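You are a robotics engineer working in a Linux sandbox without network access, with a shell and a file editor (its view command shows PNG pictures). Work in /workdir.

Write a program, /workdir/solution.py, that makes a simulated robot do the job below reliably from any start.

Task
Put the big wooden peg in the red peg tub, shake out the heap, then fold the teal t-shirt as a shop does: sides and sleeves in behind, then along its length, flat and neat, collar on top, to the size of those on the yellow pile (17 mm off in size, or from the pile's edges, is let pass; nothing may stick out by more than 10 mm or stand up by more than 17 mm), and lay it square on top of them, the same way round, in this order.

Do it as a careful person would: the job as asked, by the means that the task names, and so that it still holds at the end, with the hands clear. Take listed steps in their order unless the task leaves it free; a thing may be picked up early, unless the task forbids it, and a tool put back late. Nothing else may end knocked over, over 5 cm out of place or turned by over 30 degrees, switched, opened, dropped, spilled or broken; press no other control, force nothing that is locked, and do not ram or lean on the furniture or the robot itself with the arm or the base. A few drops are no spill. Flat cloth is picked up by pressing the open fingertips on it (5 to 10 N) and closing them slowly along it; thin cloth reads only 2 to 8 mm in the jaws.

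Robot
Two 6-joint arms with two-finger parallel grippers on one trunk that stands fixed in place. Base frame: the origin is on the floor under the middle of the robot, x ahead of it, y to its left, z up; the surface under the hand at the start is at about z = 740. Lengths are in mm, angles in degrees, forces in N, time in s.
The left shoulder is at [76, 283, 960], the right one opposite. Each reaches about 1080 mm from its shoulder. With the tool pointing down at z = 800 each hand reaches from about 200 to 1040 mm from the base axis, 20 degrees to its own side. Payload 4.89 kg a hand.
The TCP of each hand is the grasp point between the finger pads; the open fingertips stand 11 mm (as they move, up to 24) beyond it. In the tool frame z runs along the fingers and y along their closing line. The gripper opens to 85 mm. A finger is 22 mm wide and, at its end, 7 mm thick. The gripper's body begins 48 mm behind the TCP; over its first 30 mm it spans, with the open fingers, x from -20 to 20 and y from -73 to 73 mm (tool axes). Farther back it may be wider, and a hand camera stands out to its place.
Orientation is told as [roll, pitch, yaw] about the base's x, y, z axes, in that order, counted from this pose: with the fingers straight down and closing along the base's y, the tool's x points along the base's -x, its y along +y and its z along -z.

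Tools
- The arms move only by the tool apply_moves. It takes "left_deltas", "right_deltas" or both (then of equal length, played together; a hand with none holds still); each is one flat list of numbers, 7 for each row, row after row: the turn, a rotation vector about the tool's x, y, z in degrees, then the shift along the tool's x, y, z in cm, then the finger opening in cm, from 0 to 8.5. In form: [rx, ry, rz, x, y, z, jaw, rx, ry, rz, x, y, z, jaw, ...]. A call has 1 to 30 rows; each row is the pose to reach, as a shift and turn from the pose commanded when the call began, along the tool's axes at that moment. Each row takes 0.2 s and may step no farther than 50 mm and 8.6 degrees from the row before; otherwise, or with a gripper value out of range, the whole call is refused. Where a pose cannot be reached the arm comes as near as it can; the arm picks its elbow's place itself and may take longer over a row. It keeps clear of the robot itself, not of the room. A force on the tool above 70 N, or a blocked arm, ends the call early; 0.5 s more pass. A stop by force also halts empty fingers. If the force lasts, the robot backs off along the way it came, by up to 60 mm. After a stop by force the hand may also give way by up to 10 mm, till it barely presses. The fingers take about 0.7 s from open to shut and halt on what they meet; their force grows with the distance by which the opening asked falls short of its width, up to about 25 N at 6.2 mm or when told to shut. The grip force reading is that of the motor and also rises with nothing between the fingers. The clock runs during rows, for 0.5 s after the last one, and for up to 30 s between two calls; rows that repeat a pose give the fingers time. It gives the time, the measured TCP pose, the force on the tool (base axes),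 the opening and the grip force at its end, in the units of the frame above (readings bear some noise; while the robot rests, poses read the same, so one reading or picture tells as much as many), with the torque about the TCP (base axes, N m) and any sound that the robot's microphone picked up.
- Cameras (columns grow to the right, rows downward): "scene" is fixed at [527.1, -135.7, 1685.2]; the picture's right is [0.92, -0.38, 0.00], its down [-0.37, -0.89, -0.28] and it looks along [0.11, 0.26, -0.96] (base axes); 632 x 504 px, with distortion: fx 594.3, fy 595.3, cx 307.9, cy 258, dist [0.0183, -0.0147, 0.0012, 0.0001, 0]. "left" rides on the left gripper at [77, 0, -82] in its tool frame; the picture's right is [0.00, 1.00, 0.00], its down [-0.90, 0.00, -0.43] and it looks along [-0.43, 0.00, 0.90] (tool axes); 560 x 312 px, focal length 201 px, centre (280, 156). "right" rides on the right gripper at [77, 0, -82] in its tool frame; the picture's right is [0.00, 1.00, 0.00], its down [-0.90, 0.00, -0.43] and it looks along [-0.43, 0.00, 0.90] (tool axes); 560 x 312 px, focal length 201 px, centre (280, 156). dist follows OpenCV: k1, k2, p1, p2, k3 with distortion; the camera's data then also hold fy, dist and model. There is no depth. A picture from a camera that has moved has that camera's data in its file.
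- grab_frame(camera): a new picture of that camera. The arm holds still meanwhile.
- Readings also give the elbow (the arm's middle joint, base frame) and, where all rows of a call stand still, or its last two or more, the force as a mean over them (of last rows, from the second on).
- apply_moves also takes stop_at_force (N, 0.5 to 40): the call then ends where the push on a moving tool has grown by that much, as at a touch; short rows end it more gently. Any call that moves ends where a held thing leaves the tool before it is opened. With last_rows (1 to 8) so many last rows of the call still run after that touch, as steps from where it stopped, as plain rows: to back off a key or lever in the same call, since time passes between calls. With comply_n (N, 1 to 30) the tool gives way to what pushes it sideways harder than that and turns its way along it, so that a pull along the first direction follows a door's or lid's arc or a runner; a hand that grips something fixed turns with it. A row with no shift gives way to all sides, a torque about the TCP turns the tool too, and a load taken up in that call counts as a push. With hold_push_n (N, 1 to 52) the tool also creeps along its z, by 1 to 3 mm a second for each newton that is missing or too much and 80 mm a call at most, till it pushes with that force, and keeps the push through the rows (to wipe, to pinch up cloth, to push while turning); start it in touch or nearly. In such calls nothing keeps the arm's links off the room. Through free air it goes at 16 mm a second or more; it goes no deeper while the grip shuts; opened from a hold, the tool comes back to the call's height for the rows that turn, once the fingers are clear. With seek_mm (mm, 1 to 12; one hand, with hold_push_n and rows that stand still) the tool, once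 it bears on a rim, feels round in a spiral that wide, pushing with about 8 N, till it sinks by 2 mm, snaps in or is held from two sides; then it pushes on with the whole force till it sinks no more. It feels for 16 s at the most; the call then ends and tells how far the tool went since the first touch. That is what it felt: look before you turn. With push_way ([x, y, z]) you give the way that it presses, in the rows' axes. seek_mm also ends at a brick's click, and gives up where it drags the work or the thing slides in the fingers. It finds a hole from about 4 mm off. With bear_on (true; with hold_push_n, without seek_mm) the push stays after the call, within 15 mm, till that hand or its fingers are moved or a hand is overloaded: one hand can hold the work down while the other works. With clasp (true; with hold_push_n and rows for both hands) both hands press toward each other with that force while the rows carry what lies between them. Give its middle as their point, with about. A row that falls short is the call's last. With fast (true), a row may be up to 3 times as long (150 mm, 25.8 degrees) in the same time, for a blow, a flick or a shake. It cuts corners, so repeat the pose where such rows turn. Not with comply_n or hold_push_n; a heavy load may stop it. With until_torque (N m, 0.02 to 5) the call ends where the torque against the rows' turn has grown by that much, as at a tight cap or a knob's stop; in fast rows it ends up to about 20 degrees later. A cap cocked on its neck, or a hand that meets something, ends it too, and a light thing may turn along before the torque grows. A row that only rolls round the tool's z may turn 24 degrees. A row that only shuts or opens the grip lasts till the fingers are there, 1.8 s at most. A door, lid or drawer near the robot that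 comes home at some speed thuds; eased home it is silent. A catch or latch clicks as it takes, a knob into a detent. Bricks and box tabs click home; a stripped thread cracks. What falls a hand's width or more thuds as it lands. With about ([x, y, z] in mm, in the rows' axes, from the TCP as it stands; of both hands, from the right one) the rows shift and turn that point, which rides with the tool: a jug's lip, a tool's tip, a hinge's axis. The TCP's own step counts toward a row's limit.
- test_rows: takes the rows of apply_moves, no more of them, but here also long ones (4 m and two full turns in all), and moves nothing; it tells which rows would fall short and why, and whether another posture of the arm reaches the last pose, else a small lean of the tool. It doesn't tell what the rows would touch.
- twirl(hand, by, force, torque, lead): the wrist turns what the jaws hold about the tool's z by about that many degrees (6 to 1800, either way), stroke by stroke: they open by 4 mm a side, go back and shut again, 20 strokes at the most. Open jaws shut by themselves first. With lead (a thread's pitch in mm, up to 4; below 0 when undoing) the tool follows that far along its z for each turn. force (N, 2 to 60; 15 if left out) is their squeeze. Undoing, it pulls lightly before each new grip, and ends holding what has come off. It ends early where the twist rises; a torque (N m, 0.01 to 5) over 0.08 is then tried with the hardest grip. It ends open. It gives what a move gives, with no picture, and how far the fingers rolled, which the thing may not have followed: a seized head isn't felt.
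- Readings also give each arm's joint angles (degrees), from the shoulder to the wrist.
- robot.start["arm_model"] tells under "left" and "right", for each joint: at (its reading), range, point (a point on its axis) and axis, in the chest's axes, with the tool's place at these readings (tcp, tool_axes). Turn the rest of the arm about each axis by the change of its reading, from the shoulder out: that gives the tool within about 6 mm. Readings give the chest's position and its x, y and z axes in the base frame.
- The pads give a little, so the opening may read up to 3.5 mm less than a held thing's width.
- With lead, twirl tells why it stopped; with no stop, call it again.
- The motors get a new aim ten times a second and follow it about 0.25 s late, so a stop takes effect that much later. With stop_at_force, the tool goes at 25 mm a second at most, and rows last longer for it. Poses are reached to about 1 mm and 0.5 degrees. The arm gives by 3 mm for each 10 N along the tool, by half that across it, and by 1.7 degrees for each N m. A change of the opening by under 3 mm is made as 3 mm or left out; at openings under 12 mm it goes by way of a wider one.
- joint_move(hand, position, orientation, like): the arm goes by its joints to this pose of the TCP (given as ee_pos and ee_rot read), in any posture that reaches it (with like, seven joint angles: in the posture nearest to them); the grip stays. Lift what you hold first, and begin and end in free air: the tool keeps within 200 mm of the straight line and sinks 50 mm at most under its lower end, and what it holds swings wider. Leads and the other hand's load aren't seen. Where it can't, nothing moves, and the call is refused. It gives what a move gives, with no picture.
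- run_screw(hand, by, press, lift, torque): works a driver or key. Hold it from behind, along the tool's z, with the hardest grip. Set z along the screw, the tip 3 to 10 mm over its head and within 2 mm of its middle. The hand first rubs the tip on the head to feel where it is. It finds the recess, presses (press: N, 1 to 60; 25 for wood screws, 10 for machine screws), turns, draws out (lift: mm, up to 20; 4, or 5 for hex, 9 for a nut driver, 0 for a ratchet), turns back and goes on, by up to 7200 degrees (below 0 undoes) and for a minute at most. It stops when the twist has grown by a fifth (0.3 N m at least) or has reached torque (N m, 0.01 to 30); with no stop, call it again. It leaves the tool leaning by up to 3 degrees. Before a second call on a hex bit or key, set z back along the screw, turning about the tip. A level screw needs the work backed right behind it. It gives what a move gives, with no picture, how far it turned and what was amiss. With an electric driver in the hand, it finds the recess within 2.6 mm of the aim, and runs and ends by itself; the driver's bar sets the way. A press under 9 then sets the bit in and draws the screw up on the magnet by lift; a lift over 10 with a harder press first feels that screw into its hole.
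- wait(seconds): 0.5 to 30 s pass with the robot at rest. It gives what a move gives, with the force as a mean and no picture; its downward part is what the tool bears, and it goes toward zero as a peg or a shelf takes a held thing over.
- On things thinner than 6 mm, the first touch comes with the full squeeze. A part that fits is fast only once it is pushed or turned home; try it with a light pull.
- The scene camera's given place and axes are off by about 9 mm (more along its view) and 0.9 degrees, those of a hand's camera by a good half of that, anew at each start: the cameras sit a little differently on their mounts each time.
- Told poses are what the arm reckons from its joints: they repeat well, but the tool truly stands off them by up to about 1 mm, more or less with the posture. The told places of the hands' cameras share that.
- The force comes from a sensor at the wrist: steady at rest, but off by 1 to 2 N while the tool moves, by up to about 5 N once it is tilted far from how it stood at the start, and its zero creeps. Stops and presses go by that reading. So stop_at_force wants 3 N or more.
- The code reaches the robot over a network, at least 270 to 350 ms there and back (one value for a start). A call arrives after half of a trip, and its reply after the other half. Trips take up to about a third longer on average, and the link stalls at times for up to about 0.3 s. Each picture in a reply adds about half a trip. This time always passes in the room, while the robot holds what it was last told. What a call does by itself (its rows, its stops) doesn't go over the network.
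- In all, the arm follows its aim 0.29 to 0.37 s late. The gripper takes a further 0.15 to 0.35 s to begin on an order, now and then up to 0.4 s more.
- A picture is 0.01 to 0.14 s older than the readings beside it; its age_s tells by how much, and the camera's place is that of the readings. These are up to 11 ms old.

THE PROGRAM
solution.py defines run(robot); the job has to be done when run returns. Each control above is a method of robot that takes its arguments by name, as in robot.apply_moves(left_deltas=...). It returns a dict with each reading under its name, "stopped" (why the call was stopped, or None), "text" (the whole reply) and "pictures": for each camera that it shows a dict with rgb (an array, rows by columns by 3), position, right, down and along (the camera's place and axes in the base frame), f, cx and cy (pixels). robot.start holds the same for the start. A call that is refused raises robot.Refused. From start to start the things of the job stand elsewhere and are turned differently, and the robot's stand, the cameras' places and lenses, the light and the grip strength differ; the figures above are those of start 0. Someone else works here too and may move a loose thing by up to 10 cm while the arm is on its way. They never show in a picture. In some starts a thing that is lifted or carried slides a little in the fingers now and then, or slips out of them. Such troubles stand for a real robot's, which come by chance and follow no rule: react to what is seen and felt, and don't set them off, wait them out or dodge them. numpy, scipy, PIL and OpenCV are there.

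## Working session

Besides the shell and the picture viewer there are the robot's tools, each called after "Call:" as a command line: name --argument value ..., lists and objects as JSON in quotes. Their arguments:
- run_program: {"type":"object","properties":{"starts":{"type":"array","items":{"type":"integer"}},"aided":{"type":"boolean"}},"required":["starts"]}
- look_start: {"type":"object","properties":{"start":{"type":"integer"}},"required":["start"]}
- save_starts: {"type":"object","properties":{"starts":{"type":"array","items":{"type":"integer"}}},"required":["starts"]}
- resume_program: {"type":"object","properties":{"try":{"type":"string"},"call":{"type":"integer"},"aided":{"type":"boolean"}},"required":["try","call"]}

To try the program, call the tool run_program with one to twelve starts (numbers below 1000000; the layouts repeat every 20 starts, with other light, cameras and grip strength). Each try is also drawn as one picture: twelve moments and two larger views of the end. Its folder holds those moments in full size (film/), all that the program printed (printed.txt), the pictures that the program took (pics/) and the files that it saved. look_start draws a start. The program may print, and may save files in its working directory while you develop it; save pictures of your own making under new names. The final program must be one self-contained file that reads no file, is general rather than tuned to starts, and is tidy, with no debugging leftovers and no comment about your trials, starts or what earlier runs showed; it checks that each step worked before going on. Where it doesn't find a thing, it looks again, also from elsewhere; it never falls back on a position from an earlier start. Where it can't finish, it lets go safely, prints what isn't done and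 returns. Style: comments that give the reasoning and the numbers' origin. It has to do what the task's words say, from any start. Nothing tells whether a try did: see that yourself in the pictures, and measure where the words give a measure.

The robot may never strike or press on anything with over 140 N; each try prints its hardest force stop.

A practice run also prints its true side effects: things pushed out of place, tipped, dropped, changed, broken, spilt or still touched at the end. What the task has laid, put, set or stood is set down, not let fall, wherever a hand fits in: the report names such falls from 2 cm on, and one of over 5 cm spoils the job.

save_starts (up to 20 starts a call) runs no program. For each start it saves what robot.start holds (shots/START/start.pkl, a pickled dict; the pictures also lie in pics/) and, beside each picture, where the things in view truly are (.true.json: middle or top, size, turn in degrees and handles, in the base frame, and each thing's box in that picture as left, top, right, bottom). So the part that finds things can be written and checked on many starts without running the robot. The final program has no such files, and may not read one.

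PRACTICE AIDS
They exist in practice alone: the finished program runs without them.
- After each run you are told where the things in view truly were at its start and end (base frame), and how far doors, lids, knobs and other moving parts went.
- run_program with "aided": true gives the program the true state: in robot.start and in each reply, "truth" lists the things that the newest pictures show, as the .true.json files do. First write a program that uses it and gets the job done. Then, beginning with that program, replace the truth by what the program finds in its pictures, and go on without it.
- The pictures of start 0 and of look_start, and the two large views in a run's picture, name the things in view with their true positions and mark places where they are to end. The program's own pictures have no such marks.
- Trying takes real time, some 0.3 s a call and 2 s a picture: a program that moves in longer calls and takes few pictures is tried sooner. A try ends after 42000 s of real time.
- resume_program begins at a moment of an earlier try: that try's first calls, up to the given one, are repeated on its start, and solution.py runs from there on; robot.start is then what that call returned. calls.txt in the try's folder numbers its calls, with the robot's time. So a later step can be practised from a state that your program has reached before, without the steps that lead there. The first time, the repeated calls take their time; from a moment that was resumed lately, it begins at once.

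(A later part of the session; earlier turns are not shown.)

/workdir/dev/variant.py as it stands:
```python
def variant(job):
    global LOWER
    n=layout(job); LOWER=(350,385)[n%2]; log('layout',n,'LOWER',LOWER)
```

```bash
cd /workdir; ls; ls dev; wc -l dev/*.py; cat dev/build.sh; cat dev/job.py
```

```text
dev
pics
runs
shots
solution.py
start0
v
a.py
asheet.py
base.py
build.sh
camera.py
cloth.py
core.py
devtools.py
dry.py
dry5.py
dry6.py
e1.py
e2.py
e3.py
e5.py
e6.py
e7.py
fake.py
find.py
job.py
known.py
lg.sh
lib0.py
maps.py
montage.py
off.py
sheet.py
t_bias.py
t_cal.py
t_cloth.py
t_col.py
t_find.py
t_heap.py
t_ik.py
t_reach.py
t_room.py
t_st.py
t_sun.py
t_tub.py
variant.py
    22 dev/a.py
     6 dev/asheet.py
   107 dev/base.py
   137 dev/camera.py
   106 dev/cloth.py
   293 dev/core.py
    55 dev/devtools.py
   120 dev/dry.py
    15 dev/dry5.py
    17 dev/dry6.py
    27 dev/e1.py
    51 dev/e2.py
    54 dev/e3.py
   136 dev/e5.py
   166 dev/e6.py
    34 dev/e7.py
    34 dev/fake.py
   150 dev/find.py
   575 dev/job.py
     3 dev/known.py
    52 dev/lib0.py
    19 dev/maps.py
    22 dev/montage.py
    31 dev/off.py
     3 dev/sheet.py
    13 dev/t_bias.py
     9 dev/t_cal.py
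    21 dev/t_cloth.py
    10 dev/t_col.py
    25 dev/t_find.py
    14 dev/t_heap.py
    17 dev/t_ik.py
    15 dev/t_reach.py
    20 dev/t_room.py
     7 dev/t_st.py
    16 dev/t_sun.py
    22 dev/t_tub.py
     3 dev/variant.py
  2427 total
#!/bin/bash
cd /workdir; cat dev/core.py dev/camera.py dev/find.py dev/cloth.py dev/job.py dev/devtools.py dev/variant.py > solution.py


# ---------------------------------------------------------------- the job

@dataclass(frozen=True)
class Grip:
    """Where cloth is pinched: the inner finger stays at spot, the outer one comes in from outward."""
    spot: np.ndarray
    outward: np.ndarray
    jaw: float
    near: float                              # the yaw to keep near to
    turn: float = 0.0                        # how far the hand will turn with the cloth


@dataclass(frozen=True)
class Span:
    """Both hands holding one edge of the cloth; facing is square to it, with the left hand on the left."""
    middle: np.ndarray
    facing: float
    half: float
    yaw: dict                                # of each hand, counted from facing

    @classmethod
    def of(cls, poses, facing=0.0):
        across = (poses["left"].tip - poses["right"].tip)[:2]
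        facing += wrap(bearing(across) - 90 - facing)
        return cls((poses["left"].tip + poses["right"].tip)[:2] / 2, facing, np.linalg.norm(across) / 2,
                   {hand: pose.yaw - facing for hand, pose in poses.items()})

    def poses(self, middle, z, facing=None, lean=0.0):
        facing = self.facing if facing is None else facing
        return keep_apart({hand: Pose(at(middle + left_of(heading(facing)) * SIDE[hand] * self.half, z),
                                      float(np.clip(facing + self.yaw[hand], -140, 140)), heading(facing) * lean, 0.0)
                           for hand in HANDS})


# Poses of the left hand (x, y, height over the table, yaw, lean); the right hand mirrors them.
# The first four turn the cameras widely, which their calibration needs.
SURVEY = [(600, 330, 300, 80, (0, -10)), (560, 260, 360, 0, (-10, 0)),
          (620, 200, 210, -45, (-15, 10)), (620, 200, 320, -90, (0, 0))]
OTHER_VIEWS = [(560, 160, 380, 0, (-10, 0)), (520, 420, 300, 0, (-10, 0)), (760, 260, 380, 0, (5, 0))]
CLOTH_IN_JAWS = 0.8                          # cloth reads 2 to 8 mm, empty jaws 0


class Job:
    def __init__(self, robot):
        self.robot, self.arms = robot, Arms(robot)
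        self.mount = {hand: np.zeros(6) for hand in HANDS}
        self.table = 740.0                   # as told; felt before it matters
        self.edge = self.tub = self.pile = self.peg = self.heap = self.bench = None

    # ------------------------------------------------------------ looking and feeling

    def picture(self, hand):
        data = self.robot.grab_frame(camera=hand)["pictures"][hand]
        keep(self, hand, data)  # DEV
        return Picture.of(data, self.arms.gap(hand)).corrected(self.mount[hand])

    def overview(self, x, y, height, yaw, lean):
        self.arms.travel({hand: Pose(vec(x, SIDE[hand] * y, self.table + height), SIDE[hand] * yaw,
                                     vec(lean[0], SIDE[hand] * lean[1])) for hand in HANDS})
        return [self.picture(hand) for hand in HANDS]

    def search(self, name, find, pictures=()):
        """What find makes of the pictures, or else of new ones from elsewhere."""
        for view in (None, *OTHER_VIEWS):
            found = find(self.overview(*view) if view else pictures) if view or pictures else None
            if found is not None:
                return found
        raise Failed(f"the {name} is nowhere to be seen")

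    def whole_table(self, height, step=3.0):
        return Grid(self.edge.place(300, 0), (290, 720), self.table + height, step, self.edge.axis)

    def aside(self, hand, spot):
        """Where a hand waits while the other one works at spot."""
        y = SIDE[hand] * max(SIDE[hand] * spot[1] + 400, 150)
        return Pose(vec(520, y, self.table + 230), float(np.clip(self.arms.pose[hand].yaw, -90, 90)))

    def look_down(self, hand, spot, height, yaw):
        """A picture from straight above spot. Leaning back by 12 degrees puts the fingers out of its way."""
        pose = Pose(np.zeros(3), yaw, -12 * heading(yaw))
        pose = pose.but(tip=at(spot, self.table + height) - pose.axes @ (CAMERA_ON_TOOL - vec(0, 0, TIP)))
        self.arms.travel({hand: pose, OTHER[hand]: self.aside(OTHER[hand], spot)})
        return [self.picture(hand)]

    def feel_height(self, hand, spot, above):
        """The height of the surface at spot, felt with shut fingers from a height that is surely above it."""
        pose = Pose(at(spot, above), self.arms.pose[hand].yaw, jaw=0.0)
        self.arms.travel({hand: pose.shifted(0, 0, 90), OTHER[hand]: self.aside(OTHER[hand], spot)}, {hand: pose})
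        self.arms.move({hand: pose.shifted(0, 0, -75)}, step=5, stop_at_force=4)
        touched, height = self.arms.reply["stopped"], self.arms.pose[hand].tip[2]
        self.arms.move({hand: pose.shifted(0, 0, 90)})
        if not touched:
            raise Failed("nothing is felt where a surface was seen")
        return height

    def survey(self):
        """Calibrates the hand cameras, finds all things and feels the table's and the pile's height."""
        shots = [(hand, Picture.of(self.robot.start["pictures"][hand], self.arms.gap(hand))) for hand in HANDS]
        for view in SURVEY:
            shots += zip(HANDS, self.overview(*view))
        self.mount = calibrate(shots, self.table)
        pictures = [picture.corrected(self.mount[hand]) for hand, picture in shots]
        self.edge = find_front_edge(pictures, self.table)
        self.tub = self.search("tub", self.tub_in, pictures)
        self.pile = self.search("yellow pile", self.pile_in, pictures)
        self.peg = self.search("peg", self.peg_in, pictures)
        self.heap = self.search("teal shirt", self.shirt_in, pictures)
        spots = np.array([at(self.edge.place(u, v), 0) for u in range(50, 201, 25) for v in range(0, 351, 25)])
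        room = np.min([box.distance(spots) for box in (self.tub, self.pile, self.peg, self.heap)], axis=0)
        self.table = self.feel_height("left", spots[np.argmax(room)], self.table + 35)
        self.pile = replace(self.pile, top=self.feel_height("right", self.pile.centre, self.table + 100))
        self.measure_pile()
        log("survey", self.table, self.edge, self.tub, self.pile, self.peg)  # DEV

    def tub_in(self, pictures):
        return find_box(pictures, self.whole_table(30), is_red, 4000)

    def pile_in(self, pictures):
        return find_box(pictures, self.whole_table(40), is_yellow, 15000)

    def shirt_in(self, pictures):
        return find_box(pictures, self.whole_table(20), is_teal, 8000)

    def peg_in(self, pictures, near=None):
        grid = self.whole_table(PEG_HEIGHT, 2.0) if near is None else Grid(near, (170, 170), self.table + PEG_HEIGHT, 1.5)
        score, peg = find_peg(pictures, grid, range(0, 360, 6))
        return peg if score > 0.46 else None          # a peg scores 0.53 to 0.76, anything else under 0.39

    def measure_pile(self):
        """Looks closely at the top shirt of the pile; its outline is widest 10 mm under its top."""
        top = self.pile.top
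        for _ in range(3):
            pictures = self.look_down("right", self.pile.centre, 360, wrist_yaw(bearing(self.pile.axis) + 90, 90))
            seen = find_box(pictures, Grid(self.pile.centre, (280, 280), top - 10, 1.0), is_yellow, 15000)
            seen = seen or self.search("yellow pile", self.pile_in)
            centred = np.linalg.norm(seen.centre - self.pile.centre) < 20
            self.pile = replace(seen, top=top)
            if centred:
                self.pile = collar_end(pictures, self.pile)
                return
        raise Failed("the yellow pile cannot be made out")

    # ------------------------------------------------------------ the peg

    def look_at_tub(self, hand):
        """Measures the tub's rim, 40 mm high; tells whether something wooden lies in it."""
        for _ in range(3):
            yaw = wrist_yaw(bearing(self.tub.axis), self.arms.pose[hand].yaw)
            pictures = self.look_down(hand, self.tub.centre, 270, yaw)
            seen = find_box(pictures, Grid(self.tub.centre, (220, 220), self.table + 38, 1.0), is_red, 4000)
            seen = seen or self.search("tub", self.tub_in)
            centred = np.linalg.norm(seen.centre - self.tub.centre) < 20
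            self.tub = replace(seen, top=self.table + 40)
            if centred:
                inside = Grid(seen.centre, (seen.length / 2 - 8, seen.width / 2 - 8), self.table + 25, 1.0, seen.axis)
                other = largest_patch(~is_red(top_view(pictures, inside)[0])).sum()
                log("in tub", other, self.tub)  # DEV
                return other > PEG_LENGTH * PEG_WIDTH / 3
        raise Failed("the tub cannot be made out")

    def take_peg(self, hand):
        """Grips the peg across its middle; tells whether the hand has it."""
        yaw = wrist_yaw(bearing(self.peg.axis), self.arms.pose[hand].yaw)
        peg = self.peg_in(self.look_down(hand, self.peg.centre, 240, yaw), self.peg.centre)
        self.peg = peg or self.search("peg", self.peg_in)
        if peg is None:
            return False
        # A last look from just above, for the peg may have been moved while the hand came.
        grip = Pose(at(peg.centre, self.table + 2), wrist_yaw(bearing(peg.axis), yaw), jaw=50.0)
        self.arms.move({hand: grip.shifted(0, 0, 55)})
        again = self.peg_in([self.picture(hand)], peg.centre)
        if again is None or np.linalg.norm(again.centre - peg.centre) > 8 or abs(again.axis @ peg.axis) < 0.98:
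            self.peg = again or peg
            self.arms.move({hand: grip.shifted(0, 0, 130)})
            return False
        self.arms.move({hand: grip.shifted(0, 0, PEG_HEIGHT + 6)})
        self.arms.move({hand: grip}, step=6, stop_at_force=5)
        if self.arms.pose[hand].tip[2] < self.table + 7:
            self.arms.move({hand: grip.but(jaw=0.0)})
            if abs(self.arms.gap(hand) - PEG_WIDTH) < 6:
                return True
        self.arms.move({hand: grip.shifted(0, 0, 10)}, {hand: grip.shifted(0, 0, 130)})
        return False

    def set_peg_down(self, hand):
        """Carries the peg low over the rim and lowers it till it bears on the tub's floor."""
        for _ in range(3):
            yaw = wrist_yaw(bearing(self.tub.axis), self.arms.pose[hand].yaw)
            here, over = self.arms.pose[hand], Pose(at(self.tub.centre, self.tub.top + 22), yaw, jaw=0.0)
            self.arms.move({hand: here.but(tip=at(here.tip, over.tip[2]))}, {hand: over})
            if self.arms.gap(hand) < 6:
                break
            self.arms.move({hand: over.but(tip=at(over.tip, self.table))}, step=6, stop_at_force=4)
            if self.arms.pose[hand].tip[2] < self.table + 25:
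                break
            # Stopped on the rim: the tub is no longer where it was seen.
            self.arms.move({hand: over.shifted(*(55 * heading(yaw)), 70).but(lean=-12 * heading(yaw))})
            seen = find_box([self.picture(hand)], Grid(self.tub.centre, (220, 220), self.table + 38, 1.0), is_red, 4000)
            self.tub = replace(seen or self.tub, top=self.tub.top)
        else:
            raise Failed("the peg does not go into the tub")
        opened = self.arms.pose[hand].but(jaw=PEG_WIDTH + 12)
        self.arms.move({hand: opened})
        self.arms.move({hand: opened.but(tip=at(opened.tip, self.table + 130))})

    def peg_to_tub(self):
        hand = "left" if self.tub.centre[1] + self.peg.centre[1] > 0 else "right"
        for _ in range(7):
            if self.look_at_tub(hand):
                return
            if any(self.take_peg(hand) for _ in range(3)):
                self.set_peg_down(hand)
        raise Failed("the peg is not in the tub")

    # ------------------------------------------------------------ handling cloth

    @property
    def obstacles(self):
        """The tub, the pile and the board under it, which shows up to 32 mm all round and is 10 mm thick."""
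        board = replace(self.pile, length=self.pile.length + 60, width=self.pile.width + 60, top=self.table + 10)
        return [self.tub, replace(self.pile, length=self.pile.length + 12, width=self.pile.width + 12), board]

    def choose_bench(self):
        """The frame in which the shirt is to lie, collar near: with room round its sleeves, and in reach."""
        outline = ((20, 140), (60, 200), (108, 235), (170, 195), (230, 165), (300, 165), (370, 165), (435, 165))
        spots = np.array([(u, share * v) for u, v in outline for share in np.linspace(-1, 1, 7)])
        best = (-np.inf, None)
        for u, v in product(range(10, 200, 10), range(-300, 301, 5)):
            bench = Box(self.edge.place(u, v), self.edge.axis)
            points = np.c_[bench.place(spots[:, :1], spots[:, 1:]), np.full(len(spots), self.table + 5)]
            tub, pile, board = (box.distance(points).min() for box in self.obstacles)
            # Arms reach the hem well up to x = 890 and have room at the collar from x = 430 on.
            score = (min(tub - 15, pile - 15, board, 55) - 0.3 * max(bench.centre[0] + SHIRT_LENGTH - 890, 0)
                     - 0.1 * max(430 - bench.centre[0], 0) - 0.03 * abs(bench.centre[1]))
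            best = max(best, (score, bench), key=lambda entry: entry[0])
        self.bench = best[1]
        log("bench", self.bench, best[0])  # DEV

    def look_at_shirt(self, spot, height=400, thick=6):
        """The shirt's outline, seen by both hands from its two sides. Thick is how high its edges are."""
        for attempt in range(4):
            spot = vec(np.clip(spot[0], 470, 780), np.clip(spot[1], -300, 300))
            self.arms.travel({hand: Pose(at(spot + vec(0, SIDE[hand] * 125), self.table + height - 106), -SIDE[hand] * 90)
                              for hand in HANDS})
            cloth = Cloth([self.picture(hand) for hand in HANDS], Grid(spot, (400, 340), self.table + thick / 2, 1.5))
< truncated lines 338-391 >
...et_go(plan, vec(0, 0))
        return False

    def carry(self, *legs, **options):
        """Moves with cloth in the hands, and checks that it stays there."""
        self.arms.move(*legs, **options)
        say(self, "carried")  # DEV
        for hand, goal in legs[-1].items():
            if self.arms.gap(hand) < CLOTH_IN_JAWS:
                raise Mishap("the cloth slipped out of a hand")
            if not options.get("stop_at_force") and np.linalg.norm(self.arms.pose[hand].tip - goal.tip) > 35:
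                raise Mishap("an arm was held up")

    def let_go(self, hands, wipe, jaw=30.0, rise=3.0):
        """Opens the fingers a little, strokes the end that they held flat along wipe, and lifts them."""
        opened = {hand: self.arms.pose[hand].but(jaw=jaw) for hand in hands}
        self.arms.move(opened)
        legs = [{hand: pose.shifted(*(share * wipe), height) for hand, pose in opened.items()}
                for share, height in ((1, rise), (1.3, 45), (1.3, 90))]
        self.arms.move(*(map(keep_apart, legs) if len(opened) == 2 else legs), step=23)

    def stretch(self, facing, most, step):
        """Draws the hands apart till the edge between them is taut, and eases it again."""
        span, poses = Span.of(self.arms.pose, facing), dict(self.arms.pose)
        across = left_of(heading(span.facing))
        self.carry({hand: pose.shifted(*(across * SIDE[hand] * max(most / 2 - span.half, 1)), 0) for hand, pose in poses.items()},
                   step=step, stop_at_force=4)
        span = Span.of(self.arms.pose, facing)
        log("taut at", round(2 * span.half))  # DEV
        return replace(span, half=span.half - step)

    def shake(self, span, middle, low, high):
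        """Shakes the hanging shirt twice, up and down; each turning point is given twice, as fast rows cut corners."""
        down, up = (span.poses(middle, self.table + height) for height in (low, high))
        self.carry(down, up, up, down, down, up, up, down, down, step=140, turn=24, fast=True)

    def put_down(self):
        """Lays whatever cloth the hands still hold on the table, and frees them."""
        holding = [hand for hand in HANDS if self.arms.pose[hand].jaw == 0 and self.arms.gap(hand) > CLOTH_IN_JAWS]
        if holding and max(self.arms.pose[hand].tip[2] for hand in holding) > self.table + 110:
            height = max(self.arms.pose[hand].tip[2] for hand in holding)
            for u, z in ((60, max(height, self.table + 200)), (330, self.table + 20)):
                spot = self.bench.place(u, 0)
                if len(holding) == 2:
                    self.arms.move(Span.of(self.arms.pose).poses(spot, z, 0.0))
                else:
                    hand, = holding
                    self.arms.travel({hand: Pose(at(spot, z), self.arms.pose[hand].yaw, jaw=0.0),
                                      OTHER[hand]: self.aside(OTHER[hand], spot)})
        low = [hand for hand in HANDS if self.arms.pose[hand].tip[2] < self.table + 140]
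        if low:
            self.let_go(low, vec(0, 0))

    # ------------------------------------------------------------ shaking out

    def spread_by_corners(self, cloth, skip):
        """Shakes the shirt by two far corners, the sleeves if it can, and lays it out from right to left.

        That bares the hem. Lying crosswise, it then needs just a quarter turn, whichever face is up.
        """
        plans = []
        for pair in cloth.corner_pairs():
            left, right = sorted(pair, key=lambda corner: -corner[0] @ heading(70))
            turn = wrap(-bearing(left[0] - right[0]))
            plan = self.plan_pinch({hand: Grip(place - 21 * outward, outward, 34, -SIDE[hand] * 45, turn)
                                    for hand, (place, outward, _) in zip(HANDS, (left, right))},
                                   turns=(0, 20, -20, 45, -45))
            plans += [plan] if plan else []
            if len(plans) > skip:
                break
        if not self.pinch(plans[-1] if plans else None, above=140):
            return
        span = Span.of(self.arms.pose, -45.0)
        # The hem, 330 mm under the sleeves, is to land wholly on the table and within 1000 mm of the left shoulder.
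        x = max(self.edge.centre[0] + 170, 640)
        landing = vec(x, max(self.bench.centre[1] - 160, SHOULDER[1] - math.sqrt(1000 ** 2 - (x + SLEEVE_SPAN / 2 - SHOULDER[0]) ** 2)))
        aloft = vec(630, landing[1])
        self.carry({hand: pose.shifted(0, 0, 130) for hand, pose in self.arms.pose.items()},
                   *[span.poses(span.middle + share * (aloft - span.middle), self.table + 180 + 200 * share,
                                span.facing + share * (-90 - span.facing)) for share in (0.33, 0.67, 1.0)])
        span = self.stretch(-90.0, SLEEVE_SPAN + 30, 5.0)
        self.shake(span, aloft, 370, 480)
        self.carry(*[span.poses(landing + vec(0, y), self.table + height)
                     for y, height in ((0, 360), (0, 310), (90, 213), (190, 117), (290, 20))])
        self.let_go(HANDS, vec(0, 0), jaw=50.0)

    def spread_by_hem(self, hem, face_up):
        """Shakes the shirt by its hem and draws it up over the table's edge, which smooths it: face down, collar near."""
        facing = bearing(hem.axis if face_up else -hem.axis)
        across = left_of(heading(facing))
        grips = {hand: Grip(hem.centre + across * SIDE[hand] * (hem.width / 2 - 15) + 18 * hem.axis, -hem.axis, 30,
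                            facing - SIDE[hand] * 90, -facing) for hand in HANDS}
        if not self.pinch(self.plan_pinch(grips)):
            return
        span = Span.of(self.arms.pose, facing)
        square, middle = bearing(self.bench.axis), self.edge.local(self.bench.centre)[1]
        place = lambda u: self.edge.place(u, middle)
        lifted = hem.place(90, 0)
        self.carry(span.poses(lifted, self.table + 190),
                   *[span.poses(lifted + share * (place(20) - lifted), self.table + 380 + 85 * share,
                                span.facing + share * (square - span.facing)) for share in np.linspace(0, 1, 5)])
        span = self.stretch(square, BODY_WIDTH + 10, 2.5)
        self.shake(span, place(10), 460, 550)
        # The collar's tips trail the fingers by 410 mm.
        end = self.edge.local(self.bench.centre)[0] + 410
        self.carry(*[span.poses(place(u), self.table + height, square)
                     for u, height in ((-60, 460), (-60, 140), (40, 60), (end - 60, 35), (end, 10))])
        self.let_go(HANDS, 35 * self.bench.axis, rise=0.0)

    def shake_out(self, spot):
        """Shakes the shirt till it lies flat and face down on the bench; gives its outline and frame."""
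        blind = 0
        for _ in range(ROUNDS):
            stage(self, "spread")  # DEV
            cloth = self.look_at_shirt(spot)
            hem = cloth.hem()
            shirt = hem and cloth.flat_shirt(hem)
            if shirt and shirt.axis @ self.bench.axis > 0.97 and np.linalg.norm(shirt.centre - self.bench.centre) < 70:
                return cloth, shirt
            log("hem", hem, "print", cloth.print_area)  # DEV
            try:
                if hem:
                    self.spread_by_hem(hem, cloth.face_up)
                else:
                    self.spread_by_corners(cloth, blind % 3)
                    blind += 1
            except Mishap as mishap:
                log("MISHAP", mishap)  # DEV
                self.put_down()
            spot = self.bench.place(200, 0)
        raise Failed("the shirt does not come to lie flat")

    # ------------------------------------------------------------ folding

    def fold_over(self, goals, lean, height):
        """Takes pinched cloth to goals along a flattened arc, the hands rolling over with it.

        An arc 0.7 as high as a half circle leaves the flap slack, so that the rest is not dragged.
        """
        starts = {hand: self.arms.pose[hand] for hand in goals}
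        way = max(np.linalg.norm(goals[hand] - start.tip[:2]) for hand, start in starts.items())
        legs = []
        for t in np.linspace(0, 1, 1 + max(7, round(way / 20)))[1:]:
            share = (1 - math.cos(math.pi * t)) / 2
            leg = {hand: start.but(tip=start.tip + share * (at(goals[hand], self.table + height) - start.tip)
                                   + vec(0, 0, 0.35 * way * math.sin(math.pi * t)),
                                   lean=start.lean + t * (lean[hand] - start.lean)) for hand, start in starts.items()}
            legs.append(leg)
        self.carry(*legs)

    def fold_in(self, cloth, shirt, hand, start, end, half):
        """Folds the outermost cloth between two values of u in, about a line that far from the middle."""
        side = SIDE[hand]
        outward = side * left_of(shirt.axis)
        u, v = cloth.edge(shirt, side, start, end)
        v -= 18
        along = np.arange(start, end + 1, 2.0)
        u = np.mean(along[cloth.covers(shirt.place(along[:, None], side * v))])
        plan = self.plan_pinch({hand: Grip(shirt.place(u, side * v), outward, 30, 0.0)},
                               turns=(0, 15, -15, 30, -30, 50, -50, 80, -80))
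        if not self.pinch(plan, clear_of=shirt.centre):
            return False
        log("fold in", hand, round(u), round(v), round(2 * half - v))  # DEV
        self.fold_over({hand: shirt.place(u, side * (2 * half - v))}, {hand: 30 * outward}, 15 if u > 200 else 19)
        self.let_go([hand], -25 * outward, jaw=26.0)
        return True

    def fold_sides(self, cloth, shirt):
        """Folds the sides and then the sleeves onto the back; gives the strip's outline and frame."""
        width = self.pile.width
        for start, end, half in ((LOWER - 10, LOWER + 10, width / 2 - LOWER_IN), (45, 185, width / 2 - SLEEVE_IN)):
            for _ in range(3):
                stage(self, "sides")  # DEV
                undone = [hand for hand in ("right", "left") if cloth.edge(shirt, SIDE[hand], start, end)[1] > half + 35]
                for hand in undone:
                    self.fold_in(cloth, shirt, hand, start, end, half)
                if undone:
                    cloth = self.look_at_shirt(shirt.place(215, 0), 360, 16)
                    neck = cloth.neck(shirt)
                    shirt = shirt if neck is None else replace(shirt, centre=neck)
                    profile(cloth, shirt)  # DEV
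        if max(cloth.edge(shirt, side, 0, 500)[1] for side in (1, -1)) > width / 2 + SLACK:
            raise Mishap("the sides do not stay folded")
        return cloth, shirt

    def fold_across(self, cloth, shirt):
        """Folds the hem onto the shoulders, so that the packet is as long as the pile; gives its outline and frame."""
        stage(self, "across")  # DEV
        length = self.pile.length + 4
        hem = cloth.end(shirt, 0)
        left, right = (cloth.edge(shirt, side, hem - 60, hem - 15)[1] for side in (1, -1))
        grips, goals = {}, {}
        for hand in HANDS:
            v = (left - right) / 2 + SIDE[hand] * min((left + right) / 2 - 24, 60)
            u = cloth.end(shirt, v) - 22
            grips[hand] = Grip(shirt.place(u, v), shirt.axis, 34, -SIDE[hand] * 90)
            # The fold's round takes up 20 mm of cloth.
            goals[hand] = shirt.place(2 * length - u + 20, v - (left - right) / 2)
        if not self.pinch(self.plan_pinch(grips)):
            raise Mishap("the hem cannot be pinched")
        self.fold_over(goals, {hand: CROSS_LEAN * shirt.axis - SIDE[hand] * 14 * left_of(shirt.axis) for hand in HANDS}, 30)
        self.let_go(HANDS, -32 * shirt.axis)
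        cloth = self.look_at_shirt(shirt.place(115, 0), 320, 24)
        neck = cloth.neck(shirt)
        shirt = shirt if neck is None else replace(shirt, centre=neck)
        profile(cloth, shirt)  # DEV
        return cloth, shirt

    def lay_on_pile(self, cloth, shirt):
        """Lifts the packet by its fold and lays it on the pile from the far edge on, which turns it face up."""
        stage(self, "pile")  # DEV
        fold = cloth.end(shirt, 0)
        left, right = (cloth.edge(shirt, side, fold - 60, fold - 15)[1] for side in (1, -1))
        grips = {}
        for hand in HANDS:
            v = (left - right) / 2 + SIDE[hand] * ((left + right) / 2 - 20)
            grips[hand] = Grip(shirt.place(cloth.end(shirt, v) - 24, v), shirt.axis, 40, -SIDE[hand] * 90)
        if not self.pinch(self.plan_pinch(grips), above=90):
            raise Mishap("the fold cannot be pinched")
        span = Span.of(self.arms.pose)
        span = replace(span, half=span.half + 2)
        pile, hang = self.pile, fold - 24
        facing = span.facing + wrap(bearing(pile.axis) - bearing(shirt.axis))
        over = lambda u, height, lean=0.0: span.poses(pile.place(u, 0), pile.top + height, facing, lean)
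        far = pile.length / 2
        self.carry(span.poses(span.middle - 40 * shirt.axis, self.table + 90),
                   span.poses(span.middle - 140 * shirt.axis, self.table + hang + 10),
                   span.poses(span.middle - 150 * shirt.axis, pile.top + hang + 45),
                   over(far, hang + 45), step=28)
        peek(self, "hang")  # DEV
        self.carry(over(far - 5, hang + 8), over(far - 100, hang - 85, 10), over(24 - far, 40, 30), over(4 - far, 18, 35), step=20)
        self.let_go(HANDS, -25 * pile.axis, jaw=36.0, rise=6.0)

    def check_on_pile(self):
        stage(self, "check")  # DEV
        pile = self.pile
        pictures = self.look_down("right", pile.centre, 400, wrist_yaw(bearing(pile.axis) + 90, 90))
        cloth = Cloth(pictures, Grid(pile.centre, (200, 180), pile.top + 8, 1.0, pile.axis))
        final(self, cloth)  # DEV

    def fold_and_stack(self):
        self.choose_bench()
        spot = self.heap.centre
        for _ in range(FOLDINGS):
            try:
                cloth, shirt = self.shake_out(spot)
                cloth, shirt = self.fold_sides(cloth, shirt)
                cloth, shirt = self.fold_across(cloth, shirt)
                self.lay_on_pile(cloth, shirt)
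                self.check_on_pile()
                return
            except Mishap as mishap:
                log("MISHAP", mishap)  # DEV
                trouble = mishap
                self.put_down()
                spot = self.bench.place(200, 0)
        raise Failed(str(trouble))

    def withdraw(self):
        self.put_down()
        self.arms.travel({hand: Pose(vec(480, SIDE[hand] * 330, self.table + 320), self.arms.pose[hand].yaw) for hand in HANDS})


def run(robot):
    job = Job(robot)
    begin(job)  # DEV
    undone = ["put the peg in the tub", "fold the shirt and lay it on the pile"]
    try:
        job.survey()
        for step in (job.peg_to_tub, job.fold_and_stack):
            step()
            undone.pop(0)
    except (Failed, robot.Refused) as trouble:
        print(f"Not done: {'; '.join(undone)} ({trouble}).")
    job.withdraw()
```

```bash
cd /workdir; cat dev/core.py dev/camera.py
```

```text
import math
from dataclasses import dataclass, field, replace
from functools import cached_property
from itertools import combinations, product

import cv2
import numpy as np
from scipy import ndimage, optimize
from scipy.spatial.transform import Rotation

HANDS = ("left", "right")
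SIDE = {"left": 1.0, "right": -1.0}          # sign of y on each hand's own side
OTHER = {"left": "right", "right": "left"}


class Failed(Exception):
    """A step that cannot be finished."""


class Mishap(Failed):
    """The shirt did not do as meant; it can be spread out and folded anew."""


# ---------------------------------------------------------------- geometry

def vec(*values):
    return np.array(values, float)


def unit(v):
    return np.asarray(v, float) / max(np.linalg.norm(v), 1e-9)


def heading(degrees):
    return vec(math.cos(math.radians(degrees)), math.sin(math.radians(degrees)))


def bearing(v):
    return math.degrees(math.atan2(v[1], v[0]))


def cross(a, b):
    return vec(a[1] * b[2] - a[2] * b[1], a[2] * b[0] - a[0] * b[2], a[0] * b[1] - a[1] * b[0])


def left_of(v):
    return vec(-v[1], v[0])


def wrap(angle, period=360.0):
    return (angle + period / 2) % period - period / 2


def at(xy, z):
    return vec(xy[0], xy[1], z)


# ---------------------------------------------------------------- the arms

FINGERS_DOWN = np.diag([-1.0, 1.0, -1.0])    # tool axes at roll = pitch = yaw = 0
TIP = 24.0                                   # shut fingertips beyond the TCP


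@dataclass(frozen=True)
class Pose:
    """A hand's pose, told by the place of its shut fingertips.

    yaw is not wrapped, so that the wrist turns the way that is meant. lean is
    the level direction in which the fingers point, its length in degrees.
    """
    tip: np.ndarray
    yaw: float = 0.0
    lean: np.ndarray = field(default_factory=lambda: np.zeros(2))
    jaw: float = 85.0

    @cached_property
    def axes(self):
        tilt = cv2.Rodrigues(np.radians([self.lean[1], -self.lean[0], 0.0]))[0]
        return tilt @ cv2.Rodrigues(np.radians([0.0, 0.0, self.yaw]))[0] @ FINGERS_DOWN

    @property
    def tcp(self):
        return self.tip - TIP * self.axes[:, 2]

    def but(self, **changes):
        return replace(self, **changes)

    def shifted(self, *shift):
        return self.but(tip=self.tip + vec(*shift))

    def toward(self, goal, t):
        return Pose(self.tip + t * (goal.tip - self.tip), self.yaw + t * (goal.yaw - self.yaw),
                    self.lean + t * (goal.lean - self.lean), goal.jaw)


# Link lengths, read off robot.start["arm_model"].
SHOULDER = vec(60.0, 420.0, 960.0)           # the left arm's; the right one mirrors it
UPPER_ARM, FOREARM, WRIST_OFFSET, WRIST_LINK, WRIST_TO_TCP = 425.0, 392.0, 134.0, 100.0, 242.0
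STRETCH = UPPER_ARM + FOREARM - 8.0          # a fully stretched elbow is slow and inexact
FOLDED = 230.0                               # nearer than this, the wrist is over the trunk
ARM_GAP = 58.0                               # the robot stops arms that are 45 mm apart by this model


def arm_links(hand, pose):
    """The arm as capsules (end, end, radius), or None if it cannot take the pose."""
    mirror = vec(1.0, SIDE[hand], 1.0)
    axes = pose.axes * mirror[:, None]
    tcp, along = pose.tcp * mirror, axes[:, 2]
    wrist3 = tcp - WRIST_TO_TCP * along
    out = (wrist3 - SHOULDER)[:2]
    if np.linalg.norm(out) < 2 * WRIST_OFFSET:
        return None
    forward = at(heading(bearing(out) + math.degrees(math.asin(WRIST_OFFSET / np.linalg.norm(out)))), 0)
    across = at(left_of(forward), 0)
    link = unit(cross(along, across))
    wrist2 = wrist3 - WRIST_LINK * link
    wrist1 = wrist2 + WRIST_OFFSET * across
    span = np.linalg.norm(wrist1 - SHOULDER)
    last_joint = math.degrees(math.atan2(-axes[:, 0] @ cross(link, along), -axes[:, 0] @ link))
    last_joint = SIDE[hand] * pose.yaw + wrap(last_joint - SIDE[hand] * pose.yaw)
    if not FOLDED < span <= STRETCH or abs(last_joint) > 168:
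        return None
    line = (wrist1 - SHOULDER) / span
    foot = (span ** 2 + UPPER_ARM ** 2 - FOREARM ** 2) / (2 * span)
    elbow = SHOULDER + foot * line + math.sqrt(UPPER_ARM ** 2 - foot ** 2) * cross(line, across)
    camera = tcp + axes @ vec(77, 0, -82)
    capsules = [(SHOULDER - WRIST_OFFSET * across, elbow - WRIST_OFFSET * across, 58),
                (elbow, wrist1, 45), (wrist1 + 15 * across, wrist2, 45),
                (wrist2 - 15 * link, wrist3, 45), (wrist3 - 15 * along, tcp - 100 * along, 45),
                (tcp - 60 * along - 45 * axes[:, 1], tcp - 60 * along + 45 * axes[:, 1], 24),
                (tcp - 40 * along, tcp + 10 * along, 16 + pose.jaw / 2), (tcp - 95 * along, camera, 24)]
    return [(a * mirror, b * mirror, radius) for a, b, radius in capsules]


def arm_clearance(poses):
    """The gap between the two arms; far below zero if one cannot take its pose."""
    balls = []
    for hand in HANDS:
        links = arm_links(hand, poses[hand])
        if links is None:
            return -1000.0
        balls.append(np.array([[*(a + t * (b - a)), radius] for a, b, radius in links
                               for t in np.linspace(0, 1, 2 + int(np.linalg.norm(b - a) / 30))]))
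    left, right = balls
    gaps = np.linalg.norm(left[:, None, :3] - right[None, :, :3], axis=2) - left[:, 3:] - right[:, 3]
    return float(gaps.min())


def within_reach(hand, pose, way=None):
    """The pose, leaning as little more as is needed to reach it: radially, or only along way."""
    outward = pose.tip[:2] - SHOULDER[:2] * vec(1, SIDE[hand])
    sign = 1 if np.linalg.norm(outward) > 600 else -1       # away from the shoulder if far, else toward it
    way = sign * (unit(outward) if way is None else unit(way) * math.copysign(1, np.dot(way, outward)))
    for extra in range(0, 72):
        leaning = pose.but(lean=pose.lean + extra * way)
        if arm_links(hand, leaning):
            return leaning
    raise Mishap(f"the {hand} hand cannot reach {np.round(pose.tip)}")


def keep_apart(poses):
    """Both hands' poses, leaning away from each other as little as keeps the arms apart."""
    best = (-np.inf, None)
    for leans in sorted(product(range(0, 36, 7), repeat=2), key=np.linalg.norm):
        leaning = {hand: within_reach(hand, poses[hand].but(lean=poses[hand].lean + vec(0, -SIDE[hand] * lean)))
                   for hand, lean in zip(HANDS, leans)}
        best = max(best, (arm_clearance(leaning), leaning), key=lambda entry: entry[0])
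        if best[0] > ARM_GAP:
            break
    return best[1]


def wrist_yaw(yaw, near, turn=0.0):
    """Of the yaws that give the same closing line, the one nearest to near that the wrist can take and turn on from."""
    yaws = wrap(yaw, 180) + vec(-180, 0, 180)
    return float(min(yaws, key=lambda y: abs(y - near) + 20 * max(0, abs(y) - 135, abs(y + turn) - 135)))


def hand_points(pose):
    """Corners of the fingers, the gripper's body and the camera, the fingertips' four first."""
    finger = pose.jaw / 2
    sections = ((4, 11, finger + 7), (20, 11, finger + 10), (38, 13, finger + 16), (55, 15, finger + 30), (72, 20, 70))
    corners = [(x * a, y * b, -back) for back, x, y in sections for a in (1, -1) for b in (1, -1)]
    corners += [(97, y, -back) for y in (-22, 22) for back in (90, 120)]
    return pose.tip + np.array(corners) @ pose.axes.T


class Arms:
    """Moves the hands through poses in the base frame."""

    def __init__(self, robot):
        self.robot, self.reply, self.pose = robot, robot.start, {}
        for hand in HANDS:
            self.pose[hand] = self.measured(hand, Pose(np.zeros(3)))

    def measured(self, hand, like):
        turn = Rotation.from_euler("xyz", self.reply[hand + "_ee_rot"], degrees=True)
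        along = turn.apply([0.0, 0.0, -1.0])
        lean = unit(along[:2]) * math.degrees(math.acos(np.clip(-along[2], -1, 1)))
        spin = Rotation.from_rotvec([-lean[1], lean[0], 0.0], degrees=True) * turn
        yaw = like.yaw + wrap(spin.as_rotvec(degrees=True)[2] - like.yaw)
        return Pose(vec(*self.reply[hand + "_ee_pos"]) + TIP * along, yaw, lean, like.jaw)

    def force(self, hand):
        return vec(*self.reply[hand + "_wrist_force"])

    def gap(self, hand):
        return self.reply[hand + "_finger_gap"]

    def play(self, rows, **options):
        """Plays one pose a row for each hand; tells whether the rows ran to their end."""
        count = max(len(path) for path in rows.values())
        for first in range(0, count, 30):
            deltas, last = {}, {}
            for hand, path in rows.items():
                axes, origin, numbers = self.pose[hand].axes, self.pose[hand].tcp, []
                for k in range(first, min(count, first + 30)):
                    last[hand] = pose = path[min(k, len(path) - 1)]
                    numbers += [*Rotation.from_matrix(axes.T @ pose.axes).as_rotvec(degrees=True),
                                *(axes.T @ (pose.tcp - origin) / 10), pose.jaw / 10]
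                deltas[hand + "_deltas"] = [float(x) for x in numbers]
            self.reply = self.robot.apply_moves(**deltas, **options)
            arrived = not self.reply["stopped"]
            for hand, goal in last.items():
                arrived &= self.note_pose(hand, goal, free=not options.keys() & {"hold_push_n", "stop_at_force"})
            if not arrived:
                log("  not arrived:", self.reply["stopped"], [l for l in self.reply["text"].split("\n") if ":" not in l[:45]], {h: (np.round(g.tip), np.round(self.pose[h].tip)) for h, g in last.items()})  # DEV
                return False
        return True

    def note_pose(self, hand, goal, free):
        """Keeps track of the commanded pose, from which the next rows count."""
        now = self.measured(hand, goal)
        twist = angle_between(now, goal)
        load = np.linalg.norm(self.force(hand))
        if twist < 1.0 + 0.3 * load:
            now = goal.but(tip=now.tip)
        if load > 3:            # the arm gives by 0.3 mm a newton along the tool, by half that across
            along = now.axes[:, 2]
            now = now.but(tip=now.tip - 0.15 * (self.force(hand) + (self.force(hand) @ along) * along))
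        self.pose[hand] = now
        return not free or (np.linalg.norm(now.tip - goal.tip) < 12 and twist < 6)

    def rows(self, legs, step=45.0, turn=8.0):
        """Rows through legs (each: hand -> pose) on straight lines, both hands in time."""
        now = {hand: self.pose[hand] for leg in legs for hand in leg}
        rows = {hand: [pose] for hand, pose in now.items()}
        for leg in legs:
            goal = {**now, **{hand: within_reach(hand, pose) for hand, pose in leg.items()}}
            for point in between(now, goal, step, turn):
                point = {hand: within_reach(hand, pose) for hand, pose in point.items()}
                for row in between({hand: path[-1] for hand, path in rows.items()}, point, step + 3, turn + 0.4):
                    for hand in rows:
                        rows[hand].append(row[hand])
            now = goal
        return {hand: path[1:] for hand, path in rows.items()}

    def move(self, *legs, step=45.0, turn=8.0, **options):
        return self.play(self.rows(legs, step, turn), **options)

    def travel(self, goal, *then):
        """Goes through free air to goal, by a way that keeps the arms apart, and on through further legs."""
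        now = dict(self.pose)
        goal = {**now, **{hand: within_reach(hand, pose) for hand, pose in goal.items()}}
        wide = lambda poses: {hand: pose.shifted(-40, SIDE[hand] * 130, 0) for hand, pose in poses.items()}
        enough = min(ARM_GAP, arm_clearance(now), arm_clearance(goal)) - 4
        best = (-np.inf, None)
        for route in ([goal], *([{hand: goal[hand]}, goal] for hand in HANDS), [wide(now), wide(goal), goal]):
            rows = self.rows(route)
            gap = min(arm_clearance(dict(zip(rows, row))) for row in zip(*rows.values()))
            best = max(best, (gap, route), key=lambda entry: entry[0])
            if gap >= enough:
                break
        return self.move(*best[1], *then)


def between(start, goal, step, turn):
    """Evenly spaced rows from start to goal, none longer than step (mm) and turn (degrees)."""
    count = 1
    for hand, a in start.items():
        b = goal[hand]
        swing = math.hypot(b.yaw - a.yaw, np.linalg.norm(b.lean - a.lean))
        way = np.linalg.norm(b.tip - a.tip) + TIP * math.radians(np.linalg.norm(b.lean - a.lean))
        count = max(count, math.ceil(way / step), math.ceil(swing / turn))
    while True:
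        rows = [{hand: a.toward(goal[hand], k / count) for hand, a in start.items()} for k in range(count + 1)]
        if all(angle_between(a[hand], b[hand]) <= turn for a, b in zip(rows, rows[1:]) for hand in start):
            return rows[1:]
        count += 1


def angle_between(a, b):
    return math.degrees(math.acos(np.clip((np.trace(a.axes.T @ b.axes) - 1) / 2, -1, 1)))


# ---------------------------------------------------------------- the cameras

CAMERA_ON_TOOL = vec(77.0, 0.0, -82.0)       # from the robot's data sheet
FREE_ROWS = 178                              # the fingers never reach above this picture row


@dataclass(frozen=True)
class Picture:
    """A hand camera's picture; the rows of axes are its right, down and viewing direction."""
    rgb: np.ndarray
    position: np.ndarray
    axes: np.ndarray
    focal: float
    centre: np.ndarray
    free: np.ndarray                         # where the hand itself is not in the way

    @classmethod
    def of(cls, data, jaw):
        rgb = np.asarray(data["rgb"])
        rows, columns = np.indices(rgb.shape[:2])
        gap = np.abs(columns - data["cx"]) < 0.85 * jaw - 16        # between the open fingers
        free = (rows < FREE_ROWS) | (gap & (rows < 280))
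        return cls(rgb, vec(*data["position"]), np.array([data[k] for k in ("right", "down", "along")], float),
                   data["f"], vec(data["cx"], data["cy"]), free.astype(np.uint8))

    def corrected(self, mount):
        """The picture with its camera turned (degrees) and shifted (mm) on its mount."""
        turn = Rotation.from_rotvec(mount[:3], degrees=True).as_matrix()
        return replace(self, position=self.position + mount[3:] @ self.axes, axes=turn @ self.axes)

    def pixels(self, points):
        seen = (points - self.position) @ self.axes.T
        return self.centre + self.focal * seen[..., :2] / np.maximum(seen[..., 2:], 1e-3)


@dataclass(frozen=True)
class Grid:
    """A level raster: rows run along axis, columns to its left."""
    middle: np.ndarray
    half: tuple
    z: float
    step: float = 2.0
    axis: np.ndarray = field(default_factory=lambda: vec(1, 0))

    @property
    def shape(self):
        return tuple(2 * int(h / self.step) + 1 for h in self.half)

    def place(self, cells):
        """Base x, y of (row, column) cells."""
        offset = (np.asarray(cells, float) - (vec(*self.shape) - 1) / 2) * self.step
        return self.middle + offset[..., :1] * self.axis + offset[..., 1:] * left_of(self.axis)

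    def cell(self, places):
        offset = (np.asarray(places, float) - self.middle) @ np.array([self.axis, left_of(self.axis)]).T
        return offset / self.step + (vec(*self.shape) - 1) / 2

    def view(self, picture):
        """The picture as seen from straight above, and where that is valid."""
        corner, below, beside = (at(p, self.z) for p in self.place([(0, 0), (1, 0), (0, 1)]))
        lens = np.array([[picture.focal, 0, picture.centre[0]], [0, picture.focal, picture.centre[1]], [0, 0, 1]])
        warp = lens @ picture.axes @ np.array([beside - corner, below - corner, corner - picture.position]).T
        size, (rows, columns) = self.shape[::-1], np.ogrid[:self.shape[0], :self.shape[1]]
        rgb = cv2.warpPerspective(picture.rgb, warp, size, flags=cv2.INTER_LINEAR | cv2.WARP_INVERSE_MAP,
                                  borderMode=cv2.BORDER_REPLICATE)
        free = cv2.warpPerspective(picture.free, warp, size, flags=cv2.INTER_NEAREST | cv2.WARP_INVERSE_MAP)
        ahead = warp[2, 0] * columns + warp[2, 1] * rows + warp[2, 2] > 0
        return rgb.astype(np.float32), (free > 0) & ahead


def blur(image, sigma):
    return cv2.GaussianBlur(np.asarray(image, np.float32), (0, 0), sigma)


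def texture(rgb):
    """Local contrast as a grey picture, the same whatever the camera's gain."""
    light = np.log(rgb.sum(axis=2) + 30)
    return np.clip(128 + 400 * (blur(light, 0.8) - blur(light, 6)), 0, 255).astype(np.uint8)


def track(first, second, valid):
    """Cells (row, column) that show the same corner in two top views."""
    valid = cv2.erode(valid.astype(np.uint8), np.ones((17, 17), np.uint8))
    a = cv2.goodFeaturesToTrack(first, 60, 0.03, 9, mask=valid, blockSize=7)
    if a is None:
        return np.zeros((0, 2)), np.zeros((0, 2))
    b = cv2.calcOpticalFlowPyrLK(first, second, a, None, winSize=(15, 15), maxLevel=2)[0]
    back = cv2.calcOpticalFlowPyrLK(second, first, b, None, winSize=(15, 15), maxLevel=2)[0]
    a, b, back = a[:, 0], b[:, 0], back[:, 0]
    patch = lambda image, p: cv2.getRectSubPix(image, (15, 15), (float(p[0]), float(p[1])))
    good = [np.linalg.norm(p - r) < 0.4 and
            cv2.matchTemplate(patch(first, p), patch(second, q), cv2.TM_CCOEFF_NORMED)[0, 0] > 0.85
            for p, q, r in zip(a, b, back)]
    return a[good, ::-1], b[good, ::-1]


def calibrate(shots, table):
    """Each hand camera's turn and shift on its mount, from (hand, picture) pairs.

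    Corners are matched in top views of the table and of the floor. The true
    mounts make the two sight lines of each corner meet, and those of floor
    corners meet at z = 0.
    """
    matches = []
    for grid in (Grid(vec(700, 0), (400, 700), table + 8), Grid(vec(100, 0), (700, 1200), 0.0, 5.0)):
        views = [(texture(rgb), valid) for rgb, valid in (grid.view(picture) for _, picture in shots)]
        for i, j in combinations(range(len(shots)), 2):
            for cells in zip(*track(views[i][0], views[j][0], views[i][1] & views[j][1])):
                rays = [shots[k][1].axes @ unit(at(p, grid.z) - shots[k][1].position)
                        for k, p in zip((i, j), grid.place(cells))]
                matches.append(((i, j), rays, grid.z == 0))
    if len(matches) < 50:
        return {hand: np.zeros(6) for hand in HANDS}
    index, rays, on_floor = (np.array(column) for column in zip(*matches))
    typical = np.tile([0.3] * 3 + [3.0] * 3, 2)         # data sheet: 0.5 degrees and 5 mm in all

    def misses(mounts):
        pictures = [picture.corrected(mounts.reshape(2, 6)[HANDS.index(hand)]) for hand, picture in shots]
        origin = np.array([p.position for p in pictures])[index]
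        way = np.einsum("nki,nkij->nkj", rays, np.array([p.axes for p in pictures])[index])
        base = origin[:, 1] - origin[:, 0]
        normal = np.cross(way[:, 0] + way[:, 1], base)
        normal /= np.linalg.norm(normal, axis=1, keepdims=True)
        skew = np.sum((way[:, 0] - way[:, 1]) * normal, axis=1)
        foot = (origin - way * origin[..., 2:] / way[..., 2:])[on_floor]
        apart = np.sum((foot[:, 0] - foot[:, 1]) * np.cross(normal[on_floor], [0, 0, 1]), axis=1)
        angles = np.r_[skew, apart / np.linalg.norm(foot - origin[on_floor], axis=2).mean(axis=1)]
        return np.r_[angles * shots[0][1].focal / 0.3, mounts / typical]      # corners are good to 0.3 px

    mounts = np.zeros(12)
    for scale in (4.0, 1.0):
        mounts = optimize.least_squares(misses, mounts, loss="cauchy", f_scale=scale, x_scale=typical,
                                        max_nfev=15).x
    log("calibrated", len(index), int(on_floor.sum()), np.round(np.median(np.abs(misses(mounts))) * 0.3, 2), np.round(mounts, 2))  # DEV
    return dict(zip(HANDS, mounts.reshape(2, 6)))
```

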